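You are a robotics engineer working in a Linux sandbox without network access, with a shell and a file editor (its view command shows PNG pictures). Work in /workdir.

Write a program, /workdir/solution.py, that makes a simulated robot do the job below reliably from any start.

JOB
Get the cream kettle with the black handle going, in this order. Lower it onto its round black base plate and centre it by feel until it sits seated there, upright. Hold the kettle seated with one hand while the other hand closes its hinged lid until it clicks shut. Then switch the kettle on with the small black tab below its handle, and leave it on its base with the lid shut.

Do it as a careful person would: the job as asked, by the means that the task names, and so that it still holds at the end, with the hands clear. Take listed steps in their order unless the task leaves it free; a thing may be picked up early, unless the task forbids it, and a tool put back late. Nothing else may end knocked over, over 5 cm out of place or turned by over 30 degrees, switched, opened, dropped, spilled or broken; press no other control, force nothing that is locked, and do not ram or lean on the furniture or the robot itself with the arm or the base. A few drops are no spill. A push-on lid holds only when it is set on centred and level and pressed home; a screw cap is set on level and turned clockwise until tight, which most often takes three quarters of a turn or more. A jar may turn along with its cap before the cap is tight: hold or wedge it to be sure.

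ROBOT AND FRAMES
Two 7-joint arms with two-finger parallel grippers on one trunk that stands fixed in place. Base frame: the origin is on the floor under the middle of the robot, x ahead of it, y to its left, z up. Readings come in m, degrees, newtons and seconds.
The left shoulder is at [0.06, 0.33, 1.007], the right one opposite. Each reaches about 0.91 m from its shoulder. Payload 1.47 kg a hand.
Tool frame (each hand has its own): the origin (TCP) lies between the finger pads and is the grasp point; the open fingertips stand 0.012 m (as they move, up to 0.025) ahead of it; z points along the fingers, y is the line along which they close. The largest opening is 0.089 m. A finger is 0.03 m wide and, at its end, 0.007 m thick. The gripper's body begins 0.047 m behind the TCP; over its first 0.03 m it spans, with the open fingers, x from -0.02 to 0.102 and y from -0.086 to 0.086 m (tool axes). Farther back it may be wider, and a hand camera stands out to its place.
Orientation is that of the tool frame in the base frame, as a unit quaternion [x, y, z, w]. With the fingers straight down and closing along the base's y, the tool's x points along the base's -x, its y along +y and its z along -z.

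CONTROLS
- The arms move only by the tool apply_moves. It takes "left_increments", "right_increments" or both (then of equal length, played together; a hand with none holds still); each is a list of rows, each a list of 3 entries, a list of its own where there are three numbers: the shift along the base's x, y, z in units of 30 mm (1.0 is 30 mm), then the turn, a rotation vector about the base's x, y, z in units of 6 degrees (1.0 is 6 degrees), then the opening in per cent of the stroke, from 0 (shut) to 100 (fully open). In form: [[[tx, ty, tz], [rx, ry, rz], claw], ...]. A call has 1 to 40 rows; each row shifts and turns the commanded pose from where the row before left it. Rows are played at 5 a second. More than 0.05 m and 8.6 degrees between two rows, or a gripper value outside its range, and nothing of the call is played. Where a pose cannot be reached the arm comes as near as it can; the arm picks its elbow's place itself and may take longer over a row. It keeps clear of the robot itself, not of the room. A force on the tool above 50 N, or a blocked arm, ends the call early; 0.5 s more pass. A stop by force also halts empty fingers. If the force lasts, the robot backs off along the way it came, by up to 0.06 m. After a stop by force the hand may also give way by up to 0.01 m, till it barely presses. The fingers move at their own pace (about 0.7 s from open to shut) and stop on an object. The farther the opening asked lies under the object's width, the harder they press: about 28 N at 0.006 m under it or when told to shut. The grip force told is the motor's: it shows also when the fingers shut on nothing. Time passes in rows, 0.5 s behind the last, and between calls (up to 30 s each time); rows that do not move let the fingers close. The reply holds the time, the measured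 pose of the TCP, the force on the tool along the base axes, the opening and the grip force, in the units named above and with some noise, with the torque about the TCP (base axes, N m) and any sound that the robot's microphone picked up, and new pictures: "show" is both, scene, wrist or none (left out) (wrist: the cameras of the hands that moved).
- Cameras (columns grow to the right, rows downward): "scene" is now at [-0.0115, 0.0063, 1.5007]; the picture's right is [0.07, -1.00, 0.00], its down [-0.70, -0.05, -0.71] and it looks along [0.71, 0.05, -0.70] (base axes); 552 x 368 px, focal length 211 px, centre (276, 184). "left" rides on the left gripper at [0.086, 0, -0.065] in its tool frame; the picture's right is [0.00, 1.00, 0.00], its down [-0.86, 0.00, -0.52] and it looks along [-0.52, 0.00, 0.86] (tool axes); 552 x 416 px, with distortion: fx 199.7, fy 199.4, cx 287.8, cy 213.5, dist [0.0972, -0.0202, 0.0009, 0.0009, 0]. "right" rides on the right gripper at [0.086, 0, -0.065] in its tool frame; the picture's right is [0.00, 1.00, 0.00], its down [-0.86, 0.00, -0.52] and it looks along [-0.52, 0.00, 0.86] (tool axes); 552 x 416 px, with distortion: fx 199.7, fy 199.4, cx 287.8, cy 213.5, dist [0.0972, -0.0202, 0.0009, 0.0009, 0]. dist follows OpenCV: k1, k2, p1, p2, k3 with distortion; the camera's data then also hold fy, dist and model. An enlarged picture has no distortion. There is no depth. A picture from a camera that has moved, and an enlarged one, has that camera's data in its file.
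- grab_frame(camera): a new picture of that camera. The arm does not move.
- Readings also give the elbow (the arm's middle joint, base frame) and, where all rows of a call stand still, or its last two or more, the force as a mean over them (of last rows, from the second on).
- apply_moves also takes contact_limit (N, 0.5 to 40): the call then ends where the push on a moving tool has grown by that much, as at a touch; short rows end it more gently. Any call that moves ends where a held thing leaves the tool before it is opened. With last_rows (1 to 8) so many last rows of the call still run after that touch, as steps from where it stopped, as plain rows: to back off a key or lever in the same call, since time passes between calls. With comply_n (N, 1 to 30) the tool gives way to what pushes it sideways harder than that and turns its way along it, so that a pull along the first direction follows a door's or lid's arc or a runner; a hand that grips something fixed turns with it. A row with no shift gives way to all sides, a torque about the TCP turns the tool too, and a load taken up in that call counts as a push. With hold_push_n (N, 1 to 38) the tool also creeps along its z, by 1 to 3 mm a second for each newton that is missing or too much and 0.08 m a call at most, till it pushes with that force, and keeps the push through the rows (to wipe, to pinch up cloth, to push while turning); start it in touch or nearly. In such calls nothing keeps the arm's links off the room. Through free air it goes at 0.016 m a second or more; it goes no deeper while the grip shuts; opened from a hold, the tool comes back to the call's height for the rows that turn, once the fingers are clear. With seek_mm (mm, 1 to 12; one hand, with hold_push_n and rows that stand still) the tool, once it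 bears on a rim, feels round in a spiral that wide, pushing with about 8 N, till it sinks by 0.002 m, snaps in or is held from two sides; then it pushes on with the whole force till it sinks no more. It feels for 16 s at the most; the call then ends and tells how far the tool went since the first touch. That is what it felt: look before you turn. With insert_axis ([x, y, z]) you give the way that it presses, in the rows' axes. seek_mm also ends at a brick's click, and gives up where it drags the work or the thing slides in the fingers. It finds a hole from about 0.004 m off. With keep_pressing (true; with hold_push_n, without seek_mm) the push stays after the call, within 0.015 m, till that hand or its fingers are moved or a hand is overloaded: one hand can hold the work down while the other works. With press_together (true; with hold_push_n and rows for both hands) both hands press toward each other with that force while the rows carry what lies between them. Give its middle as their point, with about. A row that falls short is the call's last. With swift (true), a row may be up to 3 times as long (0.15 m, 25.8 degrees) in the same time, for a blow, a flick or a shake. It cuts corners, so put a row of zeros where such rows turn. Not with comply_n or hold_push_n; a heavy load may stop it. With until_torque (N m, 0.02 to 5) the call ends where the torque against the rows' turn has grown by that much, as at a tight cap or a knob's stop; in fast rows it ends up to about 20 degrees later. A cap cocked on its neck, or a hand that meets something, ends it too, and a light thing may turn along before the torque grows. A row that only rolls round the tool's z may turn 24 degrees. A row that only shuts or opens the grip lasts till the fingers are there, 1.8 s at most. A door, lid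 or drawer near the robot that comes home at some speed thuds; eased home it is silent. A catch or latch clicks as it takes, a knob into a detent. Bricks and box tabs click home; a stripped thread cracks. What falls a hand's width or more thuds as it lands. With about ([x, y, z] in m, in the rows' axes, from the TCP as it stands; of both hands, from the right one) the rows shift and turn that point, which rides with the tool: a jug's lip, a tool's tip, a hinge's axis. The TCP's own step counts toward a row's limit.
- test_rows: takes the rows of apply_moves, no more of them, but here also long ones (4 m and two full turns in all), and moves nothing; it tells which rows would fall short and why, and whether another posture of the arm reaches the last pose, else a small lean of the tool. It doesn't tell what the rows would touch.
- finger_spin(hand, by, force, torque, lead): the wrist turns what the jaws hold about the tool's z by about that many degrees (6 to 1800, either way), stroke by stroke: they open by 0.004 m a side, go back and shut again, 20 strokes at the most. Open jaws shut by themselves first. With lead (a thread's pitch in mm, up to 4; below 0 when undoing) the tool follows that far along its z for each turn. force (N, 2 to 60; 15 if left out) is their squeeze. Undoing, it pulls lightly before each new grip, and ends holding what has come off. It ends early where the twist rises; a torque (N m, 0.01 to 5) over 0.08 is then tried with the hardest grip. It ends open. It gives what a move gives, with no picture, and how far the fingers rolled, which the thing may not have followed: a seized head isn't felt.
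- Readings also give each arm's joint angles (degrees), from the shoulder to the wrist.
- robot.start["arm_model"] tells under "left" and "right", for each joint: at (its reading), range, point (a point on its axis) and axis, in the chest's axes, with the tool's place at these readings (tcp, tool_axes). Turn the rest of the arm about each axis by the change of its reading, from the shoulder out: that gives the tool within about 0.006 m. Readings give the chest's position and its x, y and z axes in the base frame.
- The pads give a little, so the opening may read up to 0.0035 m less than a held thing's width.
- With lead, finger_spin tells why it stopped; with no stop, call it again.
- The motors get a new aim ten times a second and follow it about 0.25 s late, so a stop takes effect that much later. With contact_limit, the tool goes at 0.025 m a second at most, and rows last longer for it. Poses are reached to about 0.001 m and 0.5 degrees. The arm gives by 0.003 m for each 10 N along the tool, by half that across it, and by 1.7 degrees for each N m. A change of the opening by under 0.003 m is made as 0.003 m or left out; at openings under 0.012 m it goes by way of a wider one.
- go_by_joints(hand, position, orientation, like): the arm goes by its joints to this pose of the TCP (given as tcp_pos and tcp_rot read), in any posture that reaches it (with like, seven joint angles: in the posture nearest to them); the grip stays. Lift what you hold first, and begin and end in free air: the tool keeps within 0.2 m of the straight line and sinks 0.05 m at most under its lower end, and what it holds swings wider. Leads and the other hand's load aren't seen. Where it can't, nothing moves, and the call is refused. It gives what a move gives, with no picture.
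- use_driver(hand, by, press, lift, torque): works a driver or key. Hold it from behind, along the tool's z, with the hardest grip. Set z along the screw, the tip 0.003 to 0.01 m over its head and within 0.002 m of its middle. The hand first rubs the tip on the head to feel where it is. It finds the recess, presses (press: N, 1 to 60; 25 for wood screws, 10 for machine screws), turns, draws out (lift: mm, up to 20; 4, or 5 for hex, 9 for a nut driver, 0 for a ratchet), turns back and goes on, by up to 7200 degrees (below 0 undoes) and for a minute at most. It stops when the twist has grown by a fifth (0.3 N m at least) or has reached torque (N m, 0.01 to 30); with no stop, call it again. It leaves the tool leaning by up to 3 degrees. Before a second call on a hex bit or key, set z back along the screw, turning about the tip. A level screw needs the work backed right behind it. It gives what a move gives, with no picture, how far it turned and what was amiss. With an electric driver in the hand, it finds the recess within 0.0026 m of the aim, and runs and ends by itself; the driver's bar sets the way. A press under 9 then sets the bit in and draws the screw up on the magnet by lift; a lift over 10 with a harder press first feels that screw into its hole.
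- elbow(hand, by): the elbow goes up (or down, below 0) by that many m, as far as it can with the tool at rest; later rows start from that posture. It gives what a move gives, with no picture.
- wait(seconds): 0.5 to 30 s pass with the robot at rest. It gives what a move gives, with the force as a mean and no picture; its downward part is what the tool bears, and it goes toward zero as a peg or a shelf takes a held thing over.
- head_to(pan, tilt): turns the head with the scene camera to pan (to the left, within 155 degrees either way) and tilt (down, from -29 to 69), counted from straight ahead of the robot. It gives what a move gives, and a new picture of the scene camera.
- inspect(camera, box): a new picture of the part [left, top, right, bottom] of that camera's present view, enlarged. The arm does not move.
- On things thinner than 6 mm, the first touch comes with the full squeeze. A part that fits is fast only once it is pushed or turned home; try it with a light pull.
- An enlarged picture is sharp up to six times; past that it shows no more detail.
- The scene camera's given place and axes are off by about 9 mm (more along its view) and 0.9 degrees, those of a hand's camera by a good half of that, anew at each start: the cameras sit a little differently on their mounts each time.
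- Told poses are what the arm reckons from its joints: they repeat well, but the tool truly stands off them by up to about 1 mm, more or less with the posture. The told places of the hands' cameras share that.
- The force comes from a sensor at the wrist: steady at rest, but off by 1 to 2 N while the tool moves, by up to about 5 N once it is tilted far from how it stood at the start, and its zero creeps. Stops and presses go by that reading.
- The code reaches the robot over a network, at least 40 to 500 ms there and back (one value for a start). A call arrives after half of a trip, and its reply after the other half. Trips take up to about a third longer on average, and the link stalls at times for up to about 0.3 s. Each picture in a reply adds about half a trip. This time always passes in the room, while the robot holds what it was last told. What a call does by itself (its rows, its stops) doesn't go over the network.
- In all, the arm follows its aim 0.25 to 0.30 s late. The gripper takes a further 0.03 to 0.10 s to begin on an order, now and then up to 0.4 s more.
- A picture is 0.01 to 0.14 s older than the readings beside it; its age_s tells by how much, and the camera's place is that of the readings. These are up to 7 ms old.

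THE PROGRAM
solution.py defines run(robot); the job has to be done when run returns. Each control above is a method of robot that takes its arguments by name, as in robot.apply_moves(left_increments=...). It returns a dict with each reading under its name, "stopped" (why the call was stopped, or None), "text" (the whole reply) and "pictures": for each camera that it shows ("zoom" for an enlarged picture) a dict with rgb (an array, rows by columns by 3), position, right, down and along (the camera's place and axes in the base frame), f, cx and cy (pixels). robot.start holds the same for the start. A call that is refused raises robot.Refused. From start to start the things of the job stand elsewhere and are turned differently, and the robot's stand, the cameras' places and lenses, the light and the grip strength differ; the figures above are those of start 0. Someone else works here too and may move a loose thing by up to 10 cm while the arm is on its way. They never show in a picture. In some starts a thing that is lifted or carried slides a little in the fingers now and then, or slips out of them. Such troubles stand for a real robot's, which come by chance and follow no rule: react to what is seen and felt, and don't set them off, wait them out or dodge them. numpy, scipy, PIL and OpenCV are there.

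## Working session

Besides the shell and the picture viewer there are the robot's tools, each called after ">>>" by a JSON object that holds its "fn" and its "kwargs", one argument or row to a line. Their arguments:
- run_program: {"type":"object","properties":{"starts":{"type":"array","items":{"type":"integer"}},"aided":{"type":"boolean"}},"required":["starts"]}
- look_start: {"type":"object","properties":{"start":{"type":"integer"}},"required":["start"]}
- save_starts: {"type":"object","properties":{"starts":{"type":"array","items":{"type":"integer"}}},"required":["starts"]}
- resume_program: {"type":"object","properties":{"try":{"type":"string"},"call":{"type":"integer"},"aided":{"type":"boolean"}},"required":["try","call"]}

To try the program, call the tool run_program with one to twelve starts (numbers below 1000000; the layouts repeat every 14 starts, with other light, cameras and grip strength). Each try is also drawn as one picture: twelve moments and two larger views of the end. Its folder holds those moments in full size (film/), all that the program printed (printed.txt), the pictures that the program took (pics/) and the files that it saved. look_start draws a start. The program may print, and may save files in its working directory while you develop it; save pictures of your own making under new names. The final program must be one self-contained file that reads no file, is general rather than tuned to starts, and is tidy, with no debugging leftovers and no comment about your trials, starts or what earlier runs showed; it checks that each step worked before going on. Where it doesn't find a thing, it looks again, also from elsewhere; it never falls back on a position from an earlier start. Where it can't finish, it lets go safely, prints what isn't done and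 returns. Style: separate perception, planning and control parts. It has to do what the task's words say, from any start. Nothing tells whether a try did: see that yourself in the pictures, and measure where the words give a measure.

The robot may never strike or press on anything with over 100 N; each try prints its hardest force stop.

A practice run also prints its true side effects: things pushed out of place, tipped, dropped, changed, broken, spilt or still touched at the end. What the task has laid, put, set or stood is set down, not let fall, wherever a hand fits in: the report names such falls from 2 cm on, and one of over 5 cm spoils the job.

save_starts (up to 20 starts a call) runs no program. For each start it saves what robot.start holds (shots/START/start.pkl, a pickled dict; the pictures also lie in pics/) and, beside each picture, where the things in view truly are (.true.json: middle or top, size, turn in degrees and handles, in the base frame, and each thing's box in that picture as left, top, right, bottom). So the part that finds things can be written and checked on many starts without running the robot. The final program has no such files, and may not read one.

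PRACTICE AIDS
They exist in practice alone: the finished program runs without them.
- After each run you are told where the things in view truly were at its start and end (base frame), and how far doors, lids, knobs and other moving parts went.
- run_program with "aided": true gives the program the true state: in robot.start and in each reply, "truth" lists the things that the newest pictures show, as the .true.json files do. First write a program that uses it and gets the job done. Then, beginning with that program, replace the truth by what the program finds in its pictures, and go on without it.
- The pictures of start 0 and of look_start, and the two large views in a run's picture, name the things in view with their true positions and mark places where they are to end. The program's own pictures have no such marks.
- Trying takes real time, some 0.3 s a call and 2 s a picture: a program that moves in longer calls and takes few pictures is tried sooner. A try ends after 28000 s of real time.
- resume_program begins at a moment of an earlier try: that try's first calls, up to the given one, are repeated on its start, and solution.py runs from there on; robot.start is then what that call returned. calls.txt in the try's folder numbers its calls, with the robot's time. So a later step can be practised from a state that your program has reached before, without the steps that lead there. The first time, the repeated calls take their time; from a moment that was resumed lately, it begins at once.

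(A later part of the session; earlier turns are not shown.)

```bash
cd /workdir/dev; cat lg.sh; ls ../runs | tail -20; bash lg.sh 037 1009 200 | head -150
```

```text
# usage: lg.sh RUN START [width]
grep -v "^         [lr] " /workdir/runs/$1_start$2/log.txt | grep -v " go .* off [0-3] $" | cut -c1-${3:-220}
031_start125
032_start1009
032_start150006
032_start20402
032_start333343
032_start481219
032_start5237
032_start640820
032_start73541
032_start777785
032_start912348
033_start1009
033_start333343
034_start1009
035_start1009
036_start1009
037_start1009
037_start113
037_start333343
037_start43
[41 t62] survey  K [ 538.  -150.3  855. ] yaw -43.3 tilt 0.0 B [ 622.8 -512.6  856.8] sup B401/0.89 B147/0.41 B55/0.14 B10/0.02 (23s)
[41 t62] next_carry right lifts False m 22 -> [ 511.9 -159.4  855. ] -98 (68s)
[48 t98] check_in_place right [ 489.4 -321.1 1214. ] K [ 538.  -150.3  855. ] yaw -43.3 tilt 0.0 B [ 622.8 -512.6  856.8] sup K202/0.85 
[53 t102] check_in_place right [ 534.1 -320.4 1114.2] K [ 538.  -150.3  855. ] yaw -43.3 tilt 0.0 B [ 622.8 -512.6  856.8] sup K173/0.82 
[59 t109] see_kettle  K [ 537.4 -149.2  857. ] yaw -43.5 tilt 0.1 B [ 622.8 -512.6  856.8] sup K163/0.86 
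[67 t124] slide F [-0.2 -0.2 -0.1] 
[70 t124] see_kettle  K [ 503.6 -173.2  857.1] yaw -95.7 tilt 0.1 B [ 622.8 -512.6  857. ] sup K183/0.89 
[70 t124] next_carry right lifts False m 25 -> [ 489.1 -167.7  857.1] -126 (30s)
[78 t164] see_kettle  K [ 501.6 -173.7  858.1] yaw -95.8 tilt 0.2 B [ 622.8 -512.6  857. ] sup K167/0.85 
[86 t177] slide F [-0.4 -0.8 -7.3] 
[92 t181] see_kettle  K [ 487.2 -202.8  863.7] yaw -134.2 tilt 0.5 B [ 622.8 -512.6  858.1] sup K111/0.73 K106/0.67 K107/0.70 K101/0.65 
[92 t181] next_carry right lifts True m 25 -> [630.  -90.  856.8] -160 
[103 t197] see_kettle  K [ 481.2 -216.7  859.7] yaw -146.5 tilt 0.3 B [ 622.8 -512.6  858.1] sup K151/0.78 
Setback: the kettle has been moved.
[112 t211] see_kettle  K [ 482.6 -218.   857.8] yaw -146.7 tilt 0.2 B [ 622.8 -512.6  858.1] sup K97/0.78 
[114 t212] see_base  K [ 482.6 -218.   857.8] yaw -146.7 tilt 0.2 B [ 621.6 -512.5  856.6] sup B71/0.99 
[114 t212] next_carry right lifts True m 25 -> [ 480.  -360.   856.8] 140 
[120 t217] check_in_place right [ 358.6 -260.7 1273.2] K [ 482.6 -218.   857.8] yaw -146.7 tilt 0.2 B [ 621.6 -512.5  856.6] sup K179/0.82 
[125 t219] check_in_place right [ 366.2 -234.8 1224.9] K [ 482.6 -218.   857.8] yaw -146.7 tilt 0.2 B [ 621.6 -512.5  856.6] sup K188/0.85 
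[133 t228] see_kettle  K [ 482.8 -218.7  859.5] yaw -145.8 tilt 0.2 B [ 621.6 -512.5  856.6] sup K84/0.82 
[135 t233] enter F [0. 0. 0.] T [0.02, -0.08, -0.01] q [  45.    2.    6.  149.  -75.   99. -118.] gap 0.6 
[141 t244] see_kettle  K [ 483.3 -219.4  900.1] yaw -145.7 tilt 1.9 B [ 621.6 -512.5  859.5] sup K57/0.66 K48/0.67 
[141 t244] lift F [  0.2  -0.1 -13.8] T [-0.68, 0.63, -0.05] q [  45.   -5.    7.  149.  -76.  100. -122.] gap 3.7 
[150 t266] carry F [  0.   -0.2 -13.8] T [0.45, 0.96, 0.02] q [  31.   34.   -6.   94.  -35.  135. -117.] gap 4.0 
[158 t278] set_down F [ 0.2 -0.  -0.2] T [-0.01, 0.06, 0.01] q [  30.   37.   -6.   95.  -33.  131. -112.] gap 0.0 
[160 t282] withdraw F [ 0.2 -0.1  0.1] T [-0.01, 0.07, 0.03] q [  32.   49.   -6.   75.  -34.  140. -116.] gap 1.4 
[163 t284] see_kettle  K [ 476.6 -360.3  860.3] yaw 139.4 tilt 0.1 B [ 621.6 -512.5  859.5] sup K60/0.85 
[163 t284] next_carry right lifts True m 19 -> [ 622.8 -512.6  872.8] 104 
   [173] HOP 14 mm right [-72.6, -28.3, 22.7, 114.8, 57.9, 126.5, 37.0] -> [-91. -33.  24. 129.  63. 134.  77.] got [-86. -32.  21. 129.  62. 132.  79.]
   [174] HOP 14 mm right [-85.9, -31.8, 20.7, 129.3, 62.3, 131.9, 78.6] -> [-105.  -36.   25.  140.   67.  140.  109.] got [-100.  -35.   22.  140.   66.  138.  110.]
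   [175] HOP 17 mm right [-100.3, -34.9, 21.9, 140.1, 66.2, 137.6, 110.4] -> [-117.  -39.   26.  150.   70.  145.  137.] got [-112.  -38.   22.  150.   70.  142.  139.]
   [176] HOP 18 mm right [-112.4, -37.7, 22.1, 150.3, 69.9, 142.4, 138.6] -> [-114.  -32.   41.  157.   78.  130.  127.] got [-108.  -30.   37.  157.   77.  127.  127.]
   [177] HOP 22 mm right [-108.0, -29.5, 36.6, 157.4, 76.8, 126.6, 127.3] -> [-115.  -26.   60.  164.   85.  117.  115.] got [-110.  -22.   55.  164.   84.  113.  115.]
[180 t305] see_kettle  K [ 476.8 -358.6  859.5] yaw 138.4 tilt 0.2 B [ 621.6 -512.5  859.5] sup K126/0.81 
[182 t310] enter F [0. 0. 0.] T [0.24, -0.03, -0.1] q [-82. -22.  47. 168. 102. 102. 120.] gap 0.8 
[188 t321] see_kettle  K [ 474.1 -355.3  901.8] yaw 140.1 tilt 1.8 B [ 621.6 -512.5  859.5] sup K98/0.74 K83/0.70 
[188 t321] lift F [ -0.    0.  -13.9] T [1.05, 0.58, -0.09] q [-77. -33.  41. 168. 104. 107. 127.] gap 3.7 
[197 t341] carry F [  0.   -0.2 -13.8] T [1.19, -0.08, -0.07] q [-84.   3.  63. 140. 140.  57. 108.] gap 4.5 
[208 t354] see_both True K [ 623.6 -513.5  899.6] yaw 105.2 tilt 1.3 B [ 622.6 -510.7  859. ] sup K117/0.68 B59/0.92 
[209 t356] carry F [  0.    0.  -13.6] T [1.19, -0.06, -0.06] q [-83.   2.  64. 141. 143.  57. 107.] gap 4.7 
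[218 t368] set_down F [0.  0.4 0.5] T [0.18, -0.09, -0.04] q [-83.  10.  63. 140. 142.  56.  98.] gap 0.0 
[223 t368] see_both True K [ 624.8 -512.   875.2] yaw 103.3 tilt 0.0 B [ 623.2 -511.8  859.2] sup K125/0.69 B39/0.97 
[225 t374] withdraw F [-0.  -0.   0.1] T [0.19, -0.07, -0.01] q [-88. -11.  61. 153. 140.  71. 113.] gap 0.9 
[225 t374] hold_and_shut 25 left
   [226] HOP 16 mm right [-87.9, -11.2, 61.3, 153.4, 139.9, 70.8, 112.9] -> [-85. -23.  56. 158. 139.  74. 123.] got [-80. -21.  52. 157. 138.  72. 121.]
   [227] HOP 29 mm right [-80.2, -20.9, 51.9, 157.4, 138.0, 72.4, 120.9] -> [-81. -35.  52. 162. 139.  78. 132.] got [-75. -31.  46. 161. 137.  74. 129.]
[239 t393] check_in_place left [ 501.2 -260.  1016.2] K [ 624.8 -512.   875.2] yaw 103.3 tilt 0.0 B [ 623.2 -511.8  859.2] sup K155/0.84 
[245 t400] check_in_place left [ 549.4 -312.3  973.5] K [ 624.8 -512.   875.2] yaw 103.3 tilt 0.0 B [ 623.2 -511.8  859.2] sup K138/0.78 
[249 t403] see_kettle  K [ 623.9 -513.7  875. ] yaw 103.4 tilt 0.2 B [ 623.2 -511.8  859.2] sup K149/0.81 
[252 t409] check_hold 0.0228 F [ 1.4  0.5 -0.5] 
   [272] heard click
[272 t443] press (np.True_, True) right [ 617.3 -521.3 1128.2] F [-1.  -1.4 12.3] 
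[273 t445] check_hold 0.0228 F [ 2.2 -0.9 -0.4] 
[295 t474] check_in_place right [ 623.9 -284.7 1136.3] K [ 623.9 -513.7  875. ] yaw 103.4 tilt 0.2 B [ 623.2 -511.8  859.2] sup K86/0.72 
[299 t477] check_in_place right [ 695.3 -370.8 1048.8] K [ 623.9 -513.7  875. ] yaw 103.4 tilt 0.2 B [ 623.2 -511.8  859.2] sup K62/0.74 
[303 t479] see_kettle  K [ 622.8 -514.   872.5] yaw 103.9 tilt 0.2 B [ 623.2 -511.8  859.2] sup K49/0.82 
   [315] heard click
[315 t497] press (np.True_, True) right [ 703.8 -440.3  922.1] F [-0.3 -0.4 -0.4] 
[325 t510] press (np.False_, False) right [ 704.  -440.9  923.9] F [-0.3 -0.4 -0.3] 
[333 t520] see_kettle  K [ 623.1 -513.1  873.2] yaw 103.8 tilt 0.1 B [ 623.2 -511.8  859.2] sup K68/0.67 
The kettle is on its base, shut and switched on.
[333 t520] end
```

```bash
cd /workdir/dev; grep -n "" ../runs/037_start1009/log.txt | sed -n '1,140p' | cut -c1-200 | sed -n '40,125p'; ls ../runs/037_start1009 ../runs/037_start1009/pics | head -80
```

```text
40:[114 t212] see_base  K [ 482.6 -218.   857.8] yaw -146.7 tilt 0.2 B [ 621.6 -512.5  856.6] sup B71/0.99 
41:[114 t212] next_carry right lifts True m 25 -> [ 480.  -360.   856.8] 140 
42:[114 t212] go left [   0.  -35.    0.   75.    0.  110. -135.] off 1 
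43:[114 t212] go left [   0.  -35.    0.   75.    0.  110. -135.] off 1 
44:[120 t217] check_in_place right [ 358.6 -260.7 1273.2] K [ 482.6 -218.   857.8] yaw -146.7 tilt 0.2 B [ 621.6 -512.5  856.6] sup K179/0.82 
45:[125 t219] check_in_place right [ 366.2 -234.8 1224.9] K [ 482.6 -218.   857.8] yaw -146.7 tilt 0.2 B [ 621.6 -512.5  856.6] sup K188/0.85 
46:[133 t228] see_kettle  K [ 482.8 -218.7  859.5] yaw -145.8 tilt 0.2 B [ 621.6 -512.5  856.6] sup K84/0.82 
47:         r [ 415.7 -283.7  970.4] aim 970.5 F [-0.2  0.  -0.5]
48:[135 t233] enter F [0. 0. 0.] T [0.02, -0.08, -0.01] q [  45.    2.    6.  149.  -75.   99. -118.] gap 0.6 
49:[141 t244] see_kettle  K [ 483.3 -219.4  900.1] yaw -145.7 tilt 1.9 B [ 621.6 -512.5  859.5] sup K57/0.66 K48/0.67 
50:[141 t244] lift F [  0.2  -0.1 -13.8] T [-0.68, 0.63, -0.05] q [  45.   -5.    7.  149.  -76.  100. -122.] gap 3.7 
51:         r [ 409.1 -284.3 1009.8] aim 1012.5 F [ -0.1  -0.1 -14.2]
52:         r [ 400.8 -289.7 1010.3] aim 1012.5 F [ -0.   -0.  -14.2]
53:         r [ 394.3 -294.5 1010.5] aim 1012.5 F [ -0.   -0.1 -14.2]
54:         r [ 389.6 -297.1 1009.8] aim 1012.5 F [  0.1  -0.1 -14.2]
55:         r [ 388.1 -300.7 1010.1] aim 1012.5 F [  0.1  -0.  -14.3]
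56:         r [ 388.  -303.3 1010.3] aim 1012.5 F [  0.1  -0.1 -14.3]
57:         r [ 391.  -306.4 1010. ] aim 1012.5 F [  0.    0.  -14.4]
58:         r [ 395.8 -311.  1010. ] aim 1012.5 F [ -0.1   0.  -14.2]
59:         r [ 399.5 -313.  1010.2] aim 1012.5 F [ -0.1  -0.2 -14.3]
60:[150 t266] carry F [  0.   -0.2 -13.8] T [0.45, 0.96, 0.02] q [  31.   34.   -6.   94.  -35.  135. -117.] gap 4.0 
61:         r [ 399.1 -313.1  979.9] aim 982.1 F [  0.1  -0.2 -14.2]
62:         r [ 399.1 -313.3  977.4] aim 979.6 F [  0.1  -0.1 -14.3]
63:         r [ 399.  -313.4  975.2] aim 977.1 F [ -0.   -0.1 -14.3]
64:         r [ 399.3 -313.4  972.3] aim 974.6 F [ -0.   -0.1 -14.3]
65:         r [ 399.1 -313.4  970.5] aim 972.1 F [ -0.2   0.1 -10.4]
66:         r [ 398.7 -313.4  970.4] aim 970.6 F [-0.9  0.3 -3.2]
67:[158 t278] set_down F [ 0.2 -0.  -0.2] T [-0.01, 0.06, 0.01] q [  30.   37.   -6.   95.  -33.  131. -112.] gap 0.0 
68:         r [ 440.5 -264.5  970.6] aim 970.8 F [ 0.1 -0.1 -0.4]
69:[160 t282] withdraw F [ 0.2 -0.1  0.1] T [-0.01, 0.07, 0.03] q [  32.   49.   -6.   75.  -34.  140. -116.] gap 1.4 
70:[163 t284] see_kettle  K [ 476.6 -360.3  860.3] yaw 139.4 tilt 0.1 B [ 621.6 -512.5  859.5] sup K60/0.85 
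71:[163 t284] next_carry right lifts True m 19 -> [ 622.8 -512.6  872.8] 104 
72:[163 t284] go left [   0.  -35.    0.   75.    0.  110. -135.] off 1 
73:[163 t284] go left [   0.  -35.    0.   75.    0.  110. -135.] off 1 
74:   [173] HOP 14 mm right [-72.6, -28.3, 22.7, 114.8, 57.9, 126.5, 37.0] -> [-91. -33.  24. 129.  63. 134.  77.] got [-86. -32.  21. 129.  62. 132.  79.]
75:   [174] HOP 14 mm right [-85.9, -31.8, 20.7, 129.3, 62.3, 131.9, 78.6] -> [-105.  -36.   25.  140.   67.  140.  109.] got [-100.  -35.   22.  140.   66.  138.  110.]
76:   [175] HOP 17 mm right [-100.3, -34.9, 21.9, 140.1, 66.2, 137.6, 110.4] -> [-117.  -39.   26.  150.   70.  145.  137.] got [-112.  -38.   22.  150.   70.  142.  139.]
77:   [176] HOP 18 mm right [-112.4, -37.7, 22.1, 150.3, 69.9, 142.4, 138.6] -> [-114.  -32.   41.  157.   78.  130.  127.] got [-108.  -30.   37.  157.   77.  127.  127.]
78:   [177] HOP 22 mm right [-108.0, -29.5, 36.6, 157.4, 76.8, 126.6, 127.3] -> [-115.  -26.   60.  164.   85.  117.  115.] got [-110.  -22.   55.  164.   84.  113.  115.]
79:[180 t305] see_kettle  K [ 476.8 -358.6  859.5] yaw 138.4 tilt 0.2 B [ 621.6 -512.5  859.5] sup K126/0.81 
80:         r [ 417.8 -285.5  970.6] aim 970.5 F [-0.2 -0.1 -0.6]
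81:[182 t310] enter F [0. 0. 0.] T [0.24, -0.03, -0.1] q [-82. -22.  47. 168. 102. 102. 120.] gap 0.8 
82:[188 t321] see_kettle  K [ 474.1 -355.3  901.8] yaw 140.1 tilt 1.8 B [ 621.6 -512.5  859.5] sup K98/0.74 K83/0.70 
83:[188 t321] lift F [ -0.    0.  -13.9] T [1.05, 0.58, -0.09] q [-77. -33.  41. 168. 104. 107. 127.] gap 3.7 
84:         r [ 433.4 -297.6 1010.3] aim 1012.5 F [ -0.2  -0.3 -14.3]
85:         r [ 457.2 -312.4 1009.6] aim 1012.5 F [ -0.1  -0.3 -14.2]
86:         r [ 481.2 -328.2 1009.6] aim 1012.5 F [ -0.3  -0.2 -14.2]
87:         r [ 505.9 -344.2 1009.4] aim 1012.5 F [ -0.2  -0.1 -14.3]
88:         r [ 530.7 -361.2 1009.6] aim 1012.5 F [ -0.1  -0.2 -14.3]
89:         r [ 555.1 -378.2 1008.7] aim 1012.5 F [ -0.3  -0.4 -14.2]
90:         r [ 580.2 -395.8 1009.2] aim 1012.5 F [ -0.3  -0.2 -14.2]
91:         r [ 605.5 -414.3 1008.1] aim 1012.5 F [ -0.3  -0.2 -14.3]
92:         r [ 618.1 -423.3 1008.2] aim 1012.5 F [ -0.2  -0.3 -14.4]
93:[197 t341] carry F [  0.   -0.2 -13.8] T [1.19, -0.08, -0.07] q [-84.   3.  63. 140. 140.  57. 108.] gap 4.5 
94:[203 t353] go left [ 58.  16.   1. 103.  47.   1. 132.] off 2 
95:[208 t354] see_both True K [ 623.6 -513.5  899.6] yaw 105.2 tilt 1.3 B [ 622.6 -510.7  859. ] sup K117/0.68 B59/0.92 
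96:         r [ 619.2 -420.5 1007.9] aim 1012.5 F [ -0.2  -0.1 -14.3]
97:[209 t356] carry F [  0.    0.  -13.6] T [1.19, -0.06, -0.06] q [-83.   2.  64. 141. 143.  57. 107.] gap 4.7 
98:         r [ 619.1 -420.   994. ] aim 998.3 F [ -0.3  -0.2 -14.2]
99:         r [ 619.2 -420.4  992.1] aim 995.8 F [ -0.2  -0.1 -14.3]
100:         r [ 618.9 -420.9  989.5] aim 993.3 F [ -0.2  -0.2 -14.3]
101:         r [ 619.2 -421.   986.5] aim 990.8 F [ -0.3   0.  -14.3]
102:         r [ 620.  -420.2  986.5] aim 988.3 F [ -0.7   0.1 -10.2]
103:         r [ 620.1 -420.   986.5] aim 986.8 F [-1.   0.6 -6.6]
104:         r [ 620.  -420.   986.4] aim 985.3 F [-0.7  2.   0.7]
105:[218 t368] set_down F [0.  0.4 0.5] T [0.18, -0.09, -0.04] q [-83.  10.  63. 140. 142.  56.  98.] gap 0.0 
106:[223 t368] see_both True K [ 624.8 -512.   875.2] yaw 103.3 tilt 0.0 B [ 623.2 -511.8  859.2] sup K125/0.69 B39/0.97 
107:         r [ 554.8 -433.4  986.3] aim 985.4 F [-0.3 -0.1 -0.5]
108:[225 t374] withdraw F [-0.  -0.   0.1] T [0.19, -0.07, -0.01] q [-88. -11.  61. 153. 140.  71. 113.] gap 0.9 
109:[225 t374] hold_and_shut 25 left
110:   [226] HOP 16 mm right [-87.9, -11.2, 61.3, 153.4, 139.9, 70.8, 112.9] -> [-85. -23.  56. 158. 139.  74. 123.] got [-80. -21.  52. 157. 138.  72. 121.]
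111:   [227] HOP 29 mm right [-80.2, -20.9, 51.9, 157.4, 138.0, 72.4, 120.9] -> [-81. -35.  52. 162. 139.  78. 132.] got [-75. -31.  46. 161. 137.  74. 129.]
112:[232 t387] go right [   0.  -35.    0.   75.    0.  110. -135.] off 0 
113:[232 t387] go right [   0.  -35.    0.   75.    0.  110. -135.] off 0 
114:[239 t393] check_in_place left [ 501.2 -260.  1016.2] K [ 624.8 -512.   875.2] yaw 103.3 tilt 0.0 B [ 623.2 -511.8  859.2] sup K155/0.84 
115:[245 t400] check_in_place left [ 549.4 -312.3  973.5] K [ 624.8 -512.   875.2] yaw 103.3 tilt 0.0 B [ 623.2 -511.8  859.2] sup K138/0.78 
116:[249 t403] see_kettle  K [ 623.9 -513.7  875. ] yaw 103.4 tilt 0.2 B [ 623.2 -511.8  859.2] sup K149/0.81 
117:[252 t409] check_hold 0.0228 F [ 1.4  0.5 -0.5] 
118:[256 t416] go right [ -5. -25.  -1. 118. -14.  38.  18.] off 0 
119:         r [ 617.7 -519.8 1141.6] aim 1142.7 F [-0.4 -0.3 -0.5]
120:         r [ 617.6 -520.1 1139.5] aim 1140.7 F [-0.2 -0.3 -0.4]
121:         r [ 617.7 -520.  1137.4] aim 1138.7 F [-0.2 -0.3 -0.3]
122:         r [ 617.6 -520.1 1135.5] aim 1136.7 F [-0.3 -0.3 -0.4]
123:         r [ 617.6 -520.  1133.7] aim 1134.7 F [-0.3 -0.3 -0.4]
124:         r [ 617.7 -519.8 1132.2] aim 1132.7 F [-0.1 -0.2  0.7]
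125:         r [ 617.6 -519.9 1131.9] aim 1130.7 F [ 0.1 -0.3  2.7]
../runs/037_start1009:
calls.txt
film
film.png
log.txt
pics
printed.txt
shots.pkl
solution.py

../runs/037_start1009/pics:
000_left.json
000_left.png
000_right.json
000_right.png
000_scene.json
000_scene.png
008_scene.json
008_scene.png
014_left.json
014_left.png
020_left.json
020_left.png
025_left.json
025_left.png
034_right.json
034_right.png
040_right.json
040_right.png
045_right.json
045_right.png
056_scene.json
056_scene.png
057_right.json
057_right.png
058_zoom.json
058_zoom.png
059_zoom.json
059_zoom.png
062_scene.json
062_scene.png
063_right.json
063_right.png
064_zoom.json
064_zoom.png
069_scene.json
069_scene.png
070_right.json
070_right.png
071_zoom.json
071_zoom.png
082_scene.json
082_scene.png
083_right.json
083_right.png
084_zoom.json
084_zoom.png
091_scene.json
091_scene.png
092_right.json
092_right.png
093_zoom.json
093_zoom.png
103_scene.json
103_scene.png
104_right.json
104_right.png
105_zoom.json
105_zoom.png
106_scene.json
106_scene.png
107_right.json
107_right.png
108_zoom.json
108_zoom.png
118_scene.json
118_scene.png
119_right.json
119_right.png
120_zoom.json
```

```bash
cd /workdir/dev; cat p5_body.py; cat p0_head.py; cat p7_debug.py
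```

```text
# ======================================================================================
# Control: the robot's motions and senses
# ======================================================================================

class Body:
    """The robot's controls, with the poses and openings last asked of its hands."""

    def __init__(self, robot):
        self.robot, self.reading, self.sounds = robot, robot.start, []
        self.arms = {hand: Arm(robot.start, hand) for hand in HANDS}
        self.aim = {hand: self.pose(hand) for hand in HANDS}
        self.asked_opening = {hand: self.opening(hand) for hand in HANDS}
        self.mounts = {camera: np.zeros(6) for camera in (*HANDS, "scene")}
        self.first_balls = [self.balls(hand) for hand in HANDS]

    def pose(self, hand):
        frame = Rotation.from_quat(self.reading[f"{hand}_tcp_rot"]).as_matrix()
        return np.array(self.reading[f"{hand}_tcp_pos"]), frame

    def posture(self, hand):
        return np.array(self.reading[f"{hand}_joint angles"])

    def opening(self, hand):
        return self.reading[f"{hand}_opening"]

    def force(self, hand):
        return np.array(self.reading.get(f"{hand}_mean force", self.reading[f"{hand}_ft_force"]))

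    def balls(self, hand):
        return self.arms[hand].balls(self.posture(hand), self.opening(hand))

    def note(self, reply):
        """Keeps a reply's readings and sounds; returns why the motion was stopped, if it was."""
        self.reading = reply
        if "heard" in reply:
            self.sounds.append(str(reply["heard"]))
        return reply["stopped"]

    def rest(self, seconds=0.5):
        self.note(self.robot.wait(seconds=seconds))

    def glide(self, hand, poses, pace=0.02, opening=None, rest=0, limit=None):
        """Takes the tool through poses (place, frame) at pace metres a row, then rests some rows."""
        if opening is not None:
            self.asked_opening[hand] = opening
        claw = float(np.clip(100.0 * self.asked_opening[hand] / FULL_OPENING, 0.0, 100.0))
        rows, way = [], [self.aim[hand]]
        for next_place, next_frame in poses:
            place, frame = way[-1]
            shift, twist = next_place - place, turn_between(frame, next_frame)
            count = math.ceil(max(np.linalg.norm(shift), 0.004 * np.linalg.norm(twist), 1e-6) / pace)
            rows += [[(shift / count / 0.03).tolist(), (twist / count / 6.0).tolist(), claw]] * count
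            way += [(place + share * shift, turn(share * twist) @ frame) for share in np.linspace(0, 1, 5 * count)]
        rows += [[[0.0] * 3, [0.0] * 3, claw]] * rest
        self.aim[hand] = way[-1]
        guard = {} if limit is None else {"contact_limit": limit}
        for first in range(0, len(rows), 40):
            stopped = self.note(self.robot.apply_moves(**{f"{hand}_increments": rows[first:first + 40]}, **guard))
            if stopped:
                # After a touch the robot's aim stays on the way; after other stops it is where the tool is.
                here = self.pose(hand)
                self.aim[hand] = min(way, key=lambda pose: pose_gap(pose, here)) if "line" in stopped else here
                raise Trouble(f"the {hand} hand was {stopped.split(';')[0]}")

    def settle(self, hand):
        """Takes the pose of a hand that bears no load as the one asked of it."""
        self.aim[hand] = self.pose(hand)

    def shift(self, hand, by, **how):
        place, frame = self.aim[hand]
        self.glide(hand, [(place + by, frame)], **how)

    def grip(self, hand, opening):
        self.glide(hand, [], opening=opening, rest=3)

    def hop(self, hand, posture):
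        """Goes straight by the joints to a posture."""
        arm = self.arms[hand]
        for step in arm.steps(self.posture(hand), posture):
            place, frame = arm.pose(step)
            try:
                stopped = self.note(self.robot.go_by_joints(
                    hand=hand, position=place.tolist(), like=step.tolist(),
                    orientation=Rotation.from_matrix(frame).as_quat().tolist()))
            except self.robot.Refused as refusal:
                raise Trouble(f"the {hand} arm refused a way") from refusal
            self.aim[hand] = self.pose(hand) if stopped else (place, frame)
            if stopped:
                raise Trouble(f"the {hand} arm was {stopped.split(';')[0]}")
            planned, taken = arm.spheres([step, self.posture(hand)], 0.0)[0]
            if np.linalg.norm(taken - planned, axis=1).max() > 0.05:
                raise Trouble(f"the {hand} arm took another posture")

    def press(self, hand, lowest, most, since):
        """Pushes down in small steps till it has touched and something has clicked since that sound.

        It goes no lower and no harder than told. Returns whether it touched and heard a click."""
        self.rest()
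        free, touched = self.force(hand), False
        for _ in range(70):
            self.shift(hand, -0.002 * UP, rest=2)
            push = (self.force(hand) - free)[2]
            clicked = any("click" in sound for sound in self.sounds[since:])
            touched = touched or push > 1.2
            if (touched and clicked) or push > most or self.pose(hand)[0][2] < lowest:
                break
        return touched, clicked

    def view_of(self, camera, picture):
        return View(camera, picture, self.mounts, [self.balls(hand) for hand in HANDS])

    def picture(self, camera):
        return self.view_of(camera, self.robot.grab_frame(camera=camera)["pictures"][camera])

    def face(self, point):
        """Turns the head toward a point; returns its picture."""
        tilt = math.degrees(math.atan2(1.5 - point[2], math.hypot(*point[:2])))
        reply = self.robot.head_to(pan=bearing(point), tilt=min(tilt, 60.0))
        self.note(reply)
        return self.view_of("scene", reply["pictures"]["scene"])

    def close_up(self, view, point, radius):
        """An enlarged picture of a point's surroundings, where that shows more than the view itself."""
        pixel, inside = view.project(point)
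        half = view.focal[0] * radius / np.linalg.norm(point - view.placed()[0])
        if not inside or half > 130:
            return view
        box = np.r_[np.maximum(pixel - half, 0), np.minimum(pixel + half, view.size)].astype(int)
        return self.view_of(view.camera, self.robot.inspect(camera=view.camera, box=box.tolist())["pictures"]["zoom"])
"""Seat a kettle on its base, shut its lid and switch it on, with a two-armed robot.

Perception calibrates the cameras on the counter, fits models of the kettle and its base to the
pictures and maps what else stands there. Planning chooses grips, carries and routes with room to
spare. Control makes each step and checks it by sight, force and sound.

The kettle is too heavy to be held level by a pinch on its handle, so it is carried with both
fingers spread inside the handle's loop. Units are metres, degrees and newtons, in the base frame.
"""
import math
from collections import Counter
from contextlib import contextmanager, suppress
from copy import copy
from dataclasses import dataclass, field, replace
from functools import cache
from itertools import cycle, product

import cv2
import numpy as np
from scipy import ndimage
from scipy.optimize import least_squares
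from scipy.sparse.csgraph import dijkstra
from scipy.spatial.distance import cdist
from scipy.spatial.transform import Rotation

HANDS = ("left", "right")
OTHER = {"left": "right", "right": "left"}
OUTWARD = {"left": 1.0, "right": -1.0}
UP = np.array([0.0, 0.0, 1.0])
LEVEL = np.array([1.0, 1.0, 0.0])


class Trouble(Exception):
    """A step did not work out."""


class NoRoom(Trouble):
    """The room, as it was last seen, leaves no way to do a step."""


class Moved(Trouble):
    """The kettle is no longer where a step was planned for it."""


def heading(angle):
    """The level unit vector at that angle from the base's x."""
    return np.array([math.cos(math.radians(angle)), math.sin(math.radians(angle)), 0.0])


def bearing(vector):
    return math.degrees(math.atan2(vector[1], vector[0]))


def wrap(angle):
    return (angle + 180.0) % 360.0 - 180.0


def turn(vector):
    """The rotation matrix of a rotation vector in degrees."""
    return Rotation.from_rotvec(vector, degrees=True).as_matrix()


def turn_between(start, end):
    return Rotation.from_matrix(end @ start.T).as_rotvec(degrees=True)


def pose_gap(first, second):
    """How far two poses of the tool are apart; a degree counts as two millimetres."""
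    return max(np.linalg.norm(first[0] - second[0]), 0.002 * np.linalg.norm(turn_between(first[1], second[1])))


def tool_frame(yaw, pitch, roll=0.0):
    """Fingers toward yaw and pitch degrees below level; the camera is on top at no roll."""
    ahead, tilt = heading(yaw), math.radians(pitch)
    z = ahead * math.cos(tilt) - UP * math.sin(tilt)
    x = ahead * math.sin(tilt) + UP * math.cos(tilt)
    return np.column_stack([x, np.cross(z, x), z]) @ turn(UP * roll)


# ---- practice logging (not part of the program) ----
import time as _time, traceback as _tb, pickle as _pk
np.set_printoptions(precision=1, suppress=True, linewidth=200)
_T = {}
_out = open('log.txt', 'w')
_print = print
def print(*a):
    _print(*a, file=_out, flush=True)
    if str(a[0]).startswith(('Setback', 'Not done', 'The kettle is', 'Traceback')): _print(*a)
_LOG = []; _TRACK = []; _ROOMS = []
class _Tap:
    def __init__(s, r): s.r = r; s.start = r.start; s.Refused = r.Refused; s.n = 0; s.t = 0; s.see(r.start); s.arms = {h: Arm(r.start, h) for h in HANDS}
    def see(s, rep):
        for t in rep.get('truth') or []: _T[t['name']] = t
        if 'heard' in rep: print(f'   [{s.n}] heard', rep['heard'])
        if rep.get('stopped'): print(f'   [{s.n}] STOP', rep['stopped'])
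        s.t = rep.get('t', s.t)
        if 'left_joint angles' in rep: s.last = rep
    def __getattr__(s, k):
        def f(**kw):
            s.n += 1
            try: rep = getattr(s.r, k)(**kw)
            except s.r.Refused as e:
                print(f'   [{s.n}] REFUSED', k, str(e)[:200]); raise
            if k == 'go_by_joints':
                got = np.array(rep[kw['hand'] + '_joint angles']); arm = s.arms[kw['hand']]
                c = arm.spheres([got, kw['like']], 0.0)[0]; d = np.linalg.norm(c[0]-c[1], axis=1).max()
                if d > 0.012: print(f'   [{s.n}] HOP {1000*d:.0f} mm', kw['hand'], s.last[kw['hand'] + '_joint angles'], '->', np.round(kw['like']), 'got', got.round())
            _TRACK.append((s.n, k, kw.get('hand'), kw.get('like'), {h: (rep.get(h + '_joint angles'), rep.get(h + '_opening')) for h in HANDS}, rep.get('stopped')))
            s.see(rep); return rep
        return f
_tap = None
def _say(*a): print(f'[{_tap.n} t{_tap.t:.0f}]', *a)
def _true():
    if 'kettle' not in _T: return None
    k = _T['kettle']; b = _T['kettle base']
    ax = np.array(k['centre']) - 0.0315 * heading(k['yaw']) - 0.098 * UP
    bb = np.array(b.get('top', b.get('centre'))); bb[2] = 0.86
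    return ax, k['yaw'], k.get('tilt'), bb
def _state(sc):
    k, b = sc.kettle, sc.base
    if k is None or b is None: return ''
    s = f'K {1000*k.place} yaw {k.yaw:.1f} tilt {k.tilt:.1f} B {1000*b.place}'
    t = _true()
    if t: s += f' | errK {1000*(k.place-t[0])} {wrap(k.yaw-t[1]):.1f} tilt {t[2]} errB {1000*(b.place-t[3])} true off {1000*(t[0]-t[3])} lid {_T.get("kettle lid",{}).get("now")} sw {_T.get("kettle switch",{}).get("now")}'
    return s
def _wrap(cls, name, after):
    f = getattr(cls, name)
    def g(self, *a, **kw):
        t0 = _time.process_time()
        try: r = f(self, *a, **kw)
        except Trouble as e:
            _say(name, 'TROUBLE', e); raise
        _say(name, after(self, r, *a), f'({_time.process_time()-t0:.0f}s)' if _time.process_time()-t0 > 3 else ''); return r
    setattr(cls, name, g)
for _n in ('survey', 'see_kettle', 'see_base', 'see_both'): _wrap(Scout, _n, lambda s, r, *a: f'{r if r is not None else ""} ' + _state(s))
_wrap(Scout, 'go', lambda s, r, h, q: f'{h} {q.round()} off {np.abs(s.body.posture(h)-q).max():.0f}')
for _n in ('enter', 'lift', 'carry', 'set_down', 'withdraw'):
    _wrap(Hook, _n, lambda s, r, *a: f'F {s.body.force(s.hand)-s.empty} T {s.body.reading[s.hand+"_wrist_torque"]} q {s.body.posture(s.hand).round()} gap {1000*pose_gap(s.body.pose(s.hand), s.body.aim[s.hand]):.1f}')
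_wrap(Planner, 'next_carry', lambda s, c, *a: f'{c.grip.hand} lifts {c.grip.stroke.lifts} m {1000*c.margin:.0f} -> {1000*c.goal.place} {c.goal.yaw:.0f}')
_wrap(Body, 'press', lambda s, r, h, *a: f'{r} {h} {1000*s.pose(h)[0]} F {s.force(h)}')
_wrap(Job, 'check_hold', lambda s, r, h: f'{s.body.opening(h)} F {s.body.force(h)}')
_wrap(Scout, 'check_in_place', lambda s, r, h: f'{h} {1000*s.body.pose(h)[0]} ' + _state(s))
_wrap(Job, 'slide', lambda s, r, c: f'F {s.body.force(c.grip.hand)}')
_support = support
def support(thing, views, others=()):
    r = _support(thing, views, others); _LOG.append(f'{type(thing).__name__[0]}{r[0]}/{r[1]:.2f}'); return r
_state0 = _state
def _state(sc):
    s = _state0(sc) + ' sup ' + ' '.join(_LOG[-4:]); _LOG.clear(); return s
_glide = Body.glide
def _g(self, hand, poses, **kw):
    _glide(self, hand, poses, **kw)
    if kw.get('rest') == 2 or kw.get('limit') == 14: print('        ', hand[0], 1000*self.pose(hand)[0], 'aim', round(1000*self.aim[hand][0][2],1), 'F', self.force(hand))
Body.glide = _g
_pics = Scout.pictures
_SHOTS = []
def _p(self, hands, point, radius):
    r = _pics(self, hands, point, radius); _SHOTS.append(dict(n=_tap.n, views=[v._src for v in r[0]+r[1]], K=(self.kettle.place, self.kettle.frame, self.kettle.lid), B=self.base.place, true=_true(), q={h: (self.body.posture(h), self.body.opening(h)) for h in HANDS}, mounts=dict(self.body.mounts))); return r
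Scout.pictures = _p
_vo = Body.view_of
def _v(self, camera, picture):
    v = _vo(self, camera, picture); v._src = (camera, picture); return v
Body.view_of = _v
_hs = Planner.hold_and_shut
def _h(self, k, b, seeds=10):
    r = _hs(self, k, b, seeds)
    if seeds > 10: _say('hold_and_shut', round(1000*r[0]), r[1] and r[1].hand)
    return r
Planner.hold_and_shut = _h
_pi = Planner.__init__
def _i(self, arms, room):
    _pi(self, arms, room); _ROOMS.append((_tap.n, {k: (v.astype(np.float32) if k == 'field' else v) for k, v in room.__dict__.items()}))
Planner.__init__ = _i
_run = run
def run(robot):
    global _tap
    _tap = _Tap(robot)
    try: _run(_tap)
    except Exception: print(_tb.format_exc()[-900:])
    _say('end')
    _pk.dump(dict(track=_TRACK, rooms=_ROOMS, shots=_SHOTS, start={k: v for k, v in robot.start.items() if k != 'pictures'}), open('shots.pkl', 'wb'))
```

```bash
cd /workdir/dev; grep -n "" ../runs/037_start1009/log.txt | sed -n '1,40p' | cut -c1-200; sed -n '68,96p' ../runs/037_start1009/calls.txt | cut -c1-250; ls ../runs/037_start1009/pics | grep png | sed -n '18,45p' | tr '\n' ' '
```

```text
1:[3 t4] go left [   0.  -35.    0.   75.    0.  110. -135.] off 1 
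2:[6 t8] go right [   0.  -35.    0.   75.    0.  110. -135.] off 1 
3:[6 t8] go left [   0.  -35.    0.   75.    0.  110. -135.] off 1 
4:[41 t62] survey  K [ 538.  -150.3  855. ] yaw -43.3 tilt 0.0 B [ 622.8 -512.6  856.8] sup B401/0.89 B147/0.41 B55/0.14 B10/0.02 (23s)
5:[41 t62] next_carry right lifts False m 22 -> [ 511.9 -159.4  855. ] -98 (68s)
6:[41 t62] go left [   0.  -35.    0.   75.    0.  110. -135.] off 1 
7:[41 t62] go left [   0.  -35.    0.   75.    0.  110. -135.] off 1 
8:[48 t98] check_in_place right [ 489.4 -321.1 1214. ] K [ 538.  -150.3  855. ] yaw -43.3 tilt 0.0 B [ 622.8 -512.6  856.8] sup K202/0.85 
9:[53 t102] check_in_place right [ 534.1 -320.4 1114.2] K [ 538.  -150.3  855. ] yaw -43.3 tilt 0.0 B [ 622.8 -512.6  856.8] sup K173/0.82 
10:[59 t109] see_kettle  K [ 537.4 -149.2  857. ] yaw -43.5 tilt 0.1 B [ 622.8 -512.6  856.8] sup K163/0.86 
11:         r [ 646.9 -227.1  991.1] aim 989.2 F [ 5.7 -2.1  2.4]
12:         r [ 626.6 -248.1  989.9] aim 989.2 F [ 3.8 -0.3  1.2]
13:         r [ 603.3 -264.9  989.4] aim 989.2 F [2.5 0.2 1.5]
14:         r [ 576.7 -278.4  989.7] aim 989.2 F [ 2.8 -0.6  0.7]
15:         r [ 548.1 -287.3  989.5] aim 989.2 F [ 3.  -0.9  1.7]
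16:         r [ 518.  -290.3  989.5] aim 989.2 F [ 3.3 -1.5  0.7]
17:[67 t124] slide F [-0.2 -0.2 -0.1] 
18:[70 t124] see_kettle  K [ 503.6 -173.2  857.1] yaw -95.7 tilt 0.1 B [ 622.8 -512.6  857. ] sup K183/0.89 
19:[70 t124] next_carry right lifts False m 25 -> [ 489.1 -167.7  857.1] -126 (30s)
20:[70 t124] go left [   0.  -35.    0.   75.    0.  110. -135.] off 1 
21:[70 t124] go left [   0.  -35.    0.   75.    0.  110. -135.] off 1 
22:[78 t164] see_kettle  K [ 501.6 -173.7  858.1] yaw -95.8 tilt 0.2 B [ 622.8 -512.6  857. ] sup K167/0.85 
23:         r [ 516.5 -303.8  990.8] aim 990.2 F [ 2.4 -0.2  0.6]
24:         r [ 500.4 -302.8  991.3] aim 990.2 F [2.7 0.8 1.1]
25:         r [ 483.9 -300.8  990.8] aim 990.2 F [ 3.3  2.  -0.1]
26:         r [ 468.4 -297.3  991. ] aim 990.2 F [ 3.7  1.2 -0.2]
27:         r [ 452.7 -294.5  990.2] aim 990.2 F [ 4.3 -1.7 -0.3]
28:         r [ 440.6 -290.3  993.6] aim 990.2 F [ 6.2 -5.2  4. ]
29:[86 t177] slide F [-0.4 -0.8 -7.3] 
30:[92 t181] see_kettle  K [ 487.2 -202.8  863.7] yaw -134.2 tilt 0.5 B [ 622.8 -512.6  858.1] sup K111/0.73 K106/0.67 K107/0.70 K101/0.65 
31:[92 t181] next_carry right lifts True m 25 -> [630.  -90.  856.8] -160 
32:[92 t181] go left [   0.  -35.    0.   75.    0.  110. -135.] off 1 
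33:[92 t181] go left [   0.  -35.    0.   75.    0.  110. -135.] off 1 
34:[103 t197] see_kettle  K [ 481.2 -216.7  859.7] yaw -146.5 tilt 0.3 B [ 622.8 -512.6  858.1] sup K151/0.78 
35:Setback: the kettle has been moved.
36:[103 t197] go left [   0.  -35.    0.   75.    0.  110. -135.] off 1 
37:[110 t210] go right [   0.  -35.    0.   75.    0.  110. -135.] off 1 
38:[110 t210] go left [   0.  -35.    0.   75.    0.  110. -135.] off 1 
39:[112 t211] see_kettle  K [ 482.6 -218.   857.8] yaw -146.7 tilt 0.2 B [ 622.8 -512.6  858.1] sup K97/0.78 
40:[114 t212] see_base  K [ 482.6 -218.   857.8] yaw -146.7 tilt 0.2 B [ 621.6 -512.5  856.6] sup B71/0.99 
68 124.5 s head_to
69 124.6 s grab_frame
70 124.8 s inspect
71 156.0 s apply_moves
72 158.1 s go_by_joints
73 160.2 s go_by_joints
74 162.3 s go_by_joints
75 163.4 s go_by_joints
76 164.5 s head_to
77 164.6 s grab_frame
78 164.7 s inspect
79 165.6 s apply_moves
80 168.2 s apply_moves
81 169.6 s apply_moves
82 171.0 s apply_moves
83 172.4 s apply_moves
84 173.8 s apply_moves
85 175.2 s apply_moves
86 176.9 s apply_moves
87 177.9 s head_to
88 178.0 s grab_frame
89 178.1 s inspect
90 181.2 s head_to
91 181.3 s grab_frame
92 181.4 s inspect
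93 184.3 s apply_moves
94 185.6 s go_by_joints
95 187.7 s go_by_joints
96 189.7 s go_by_joints
069_scene.png 070_right.png 071_zoom.png 082_scene.png 083_right.png 084_zoom.png 091_scene.png 092_right.png 093_zoom.png 103_scene.png 104_right.png 105_zoom.png 106_scene.png 107_right.png 108_zoom.png 118_scene.png 119_right.png 120_zoom.png 129_scene.png 130_zoom.png 131_scene.png 132_zoom.png 135_scene.png 136_right.png 137_zoom.png 138_zoom.png 140_scene.png 141_right.png 
```

```bash
cd /workdir/runs/037_start1009/pics; python3 -c "
from PIL import Image
n=['082_scene','083_right','084_zoom','091_scene','092_right','093_zoom','103_scene','104_right','105_zoom']
W=Image.new('RGB',(552*3,416*3))
for i,k in enumerate(n):
    im=Image.open(k+'.png').convert('RGB'); im.thumbnail((552,416)); W.paste(im,(552*(i%3),416*(i//3)))
W.save('/tmp/m.png')"
```

```text
(no output)
```

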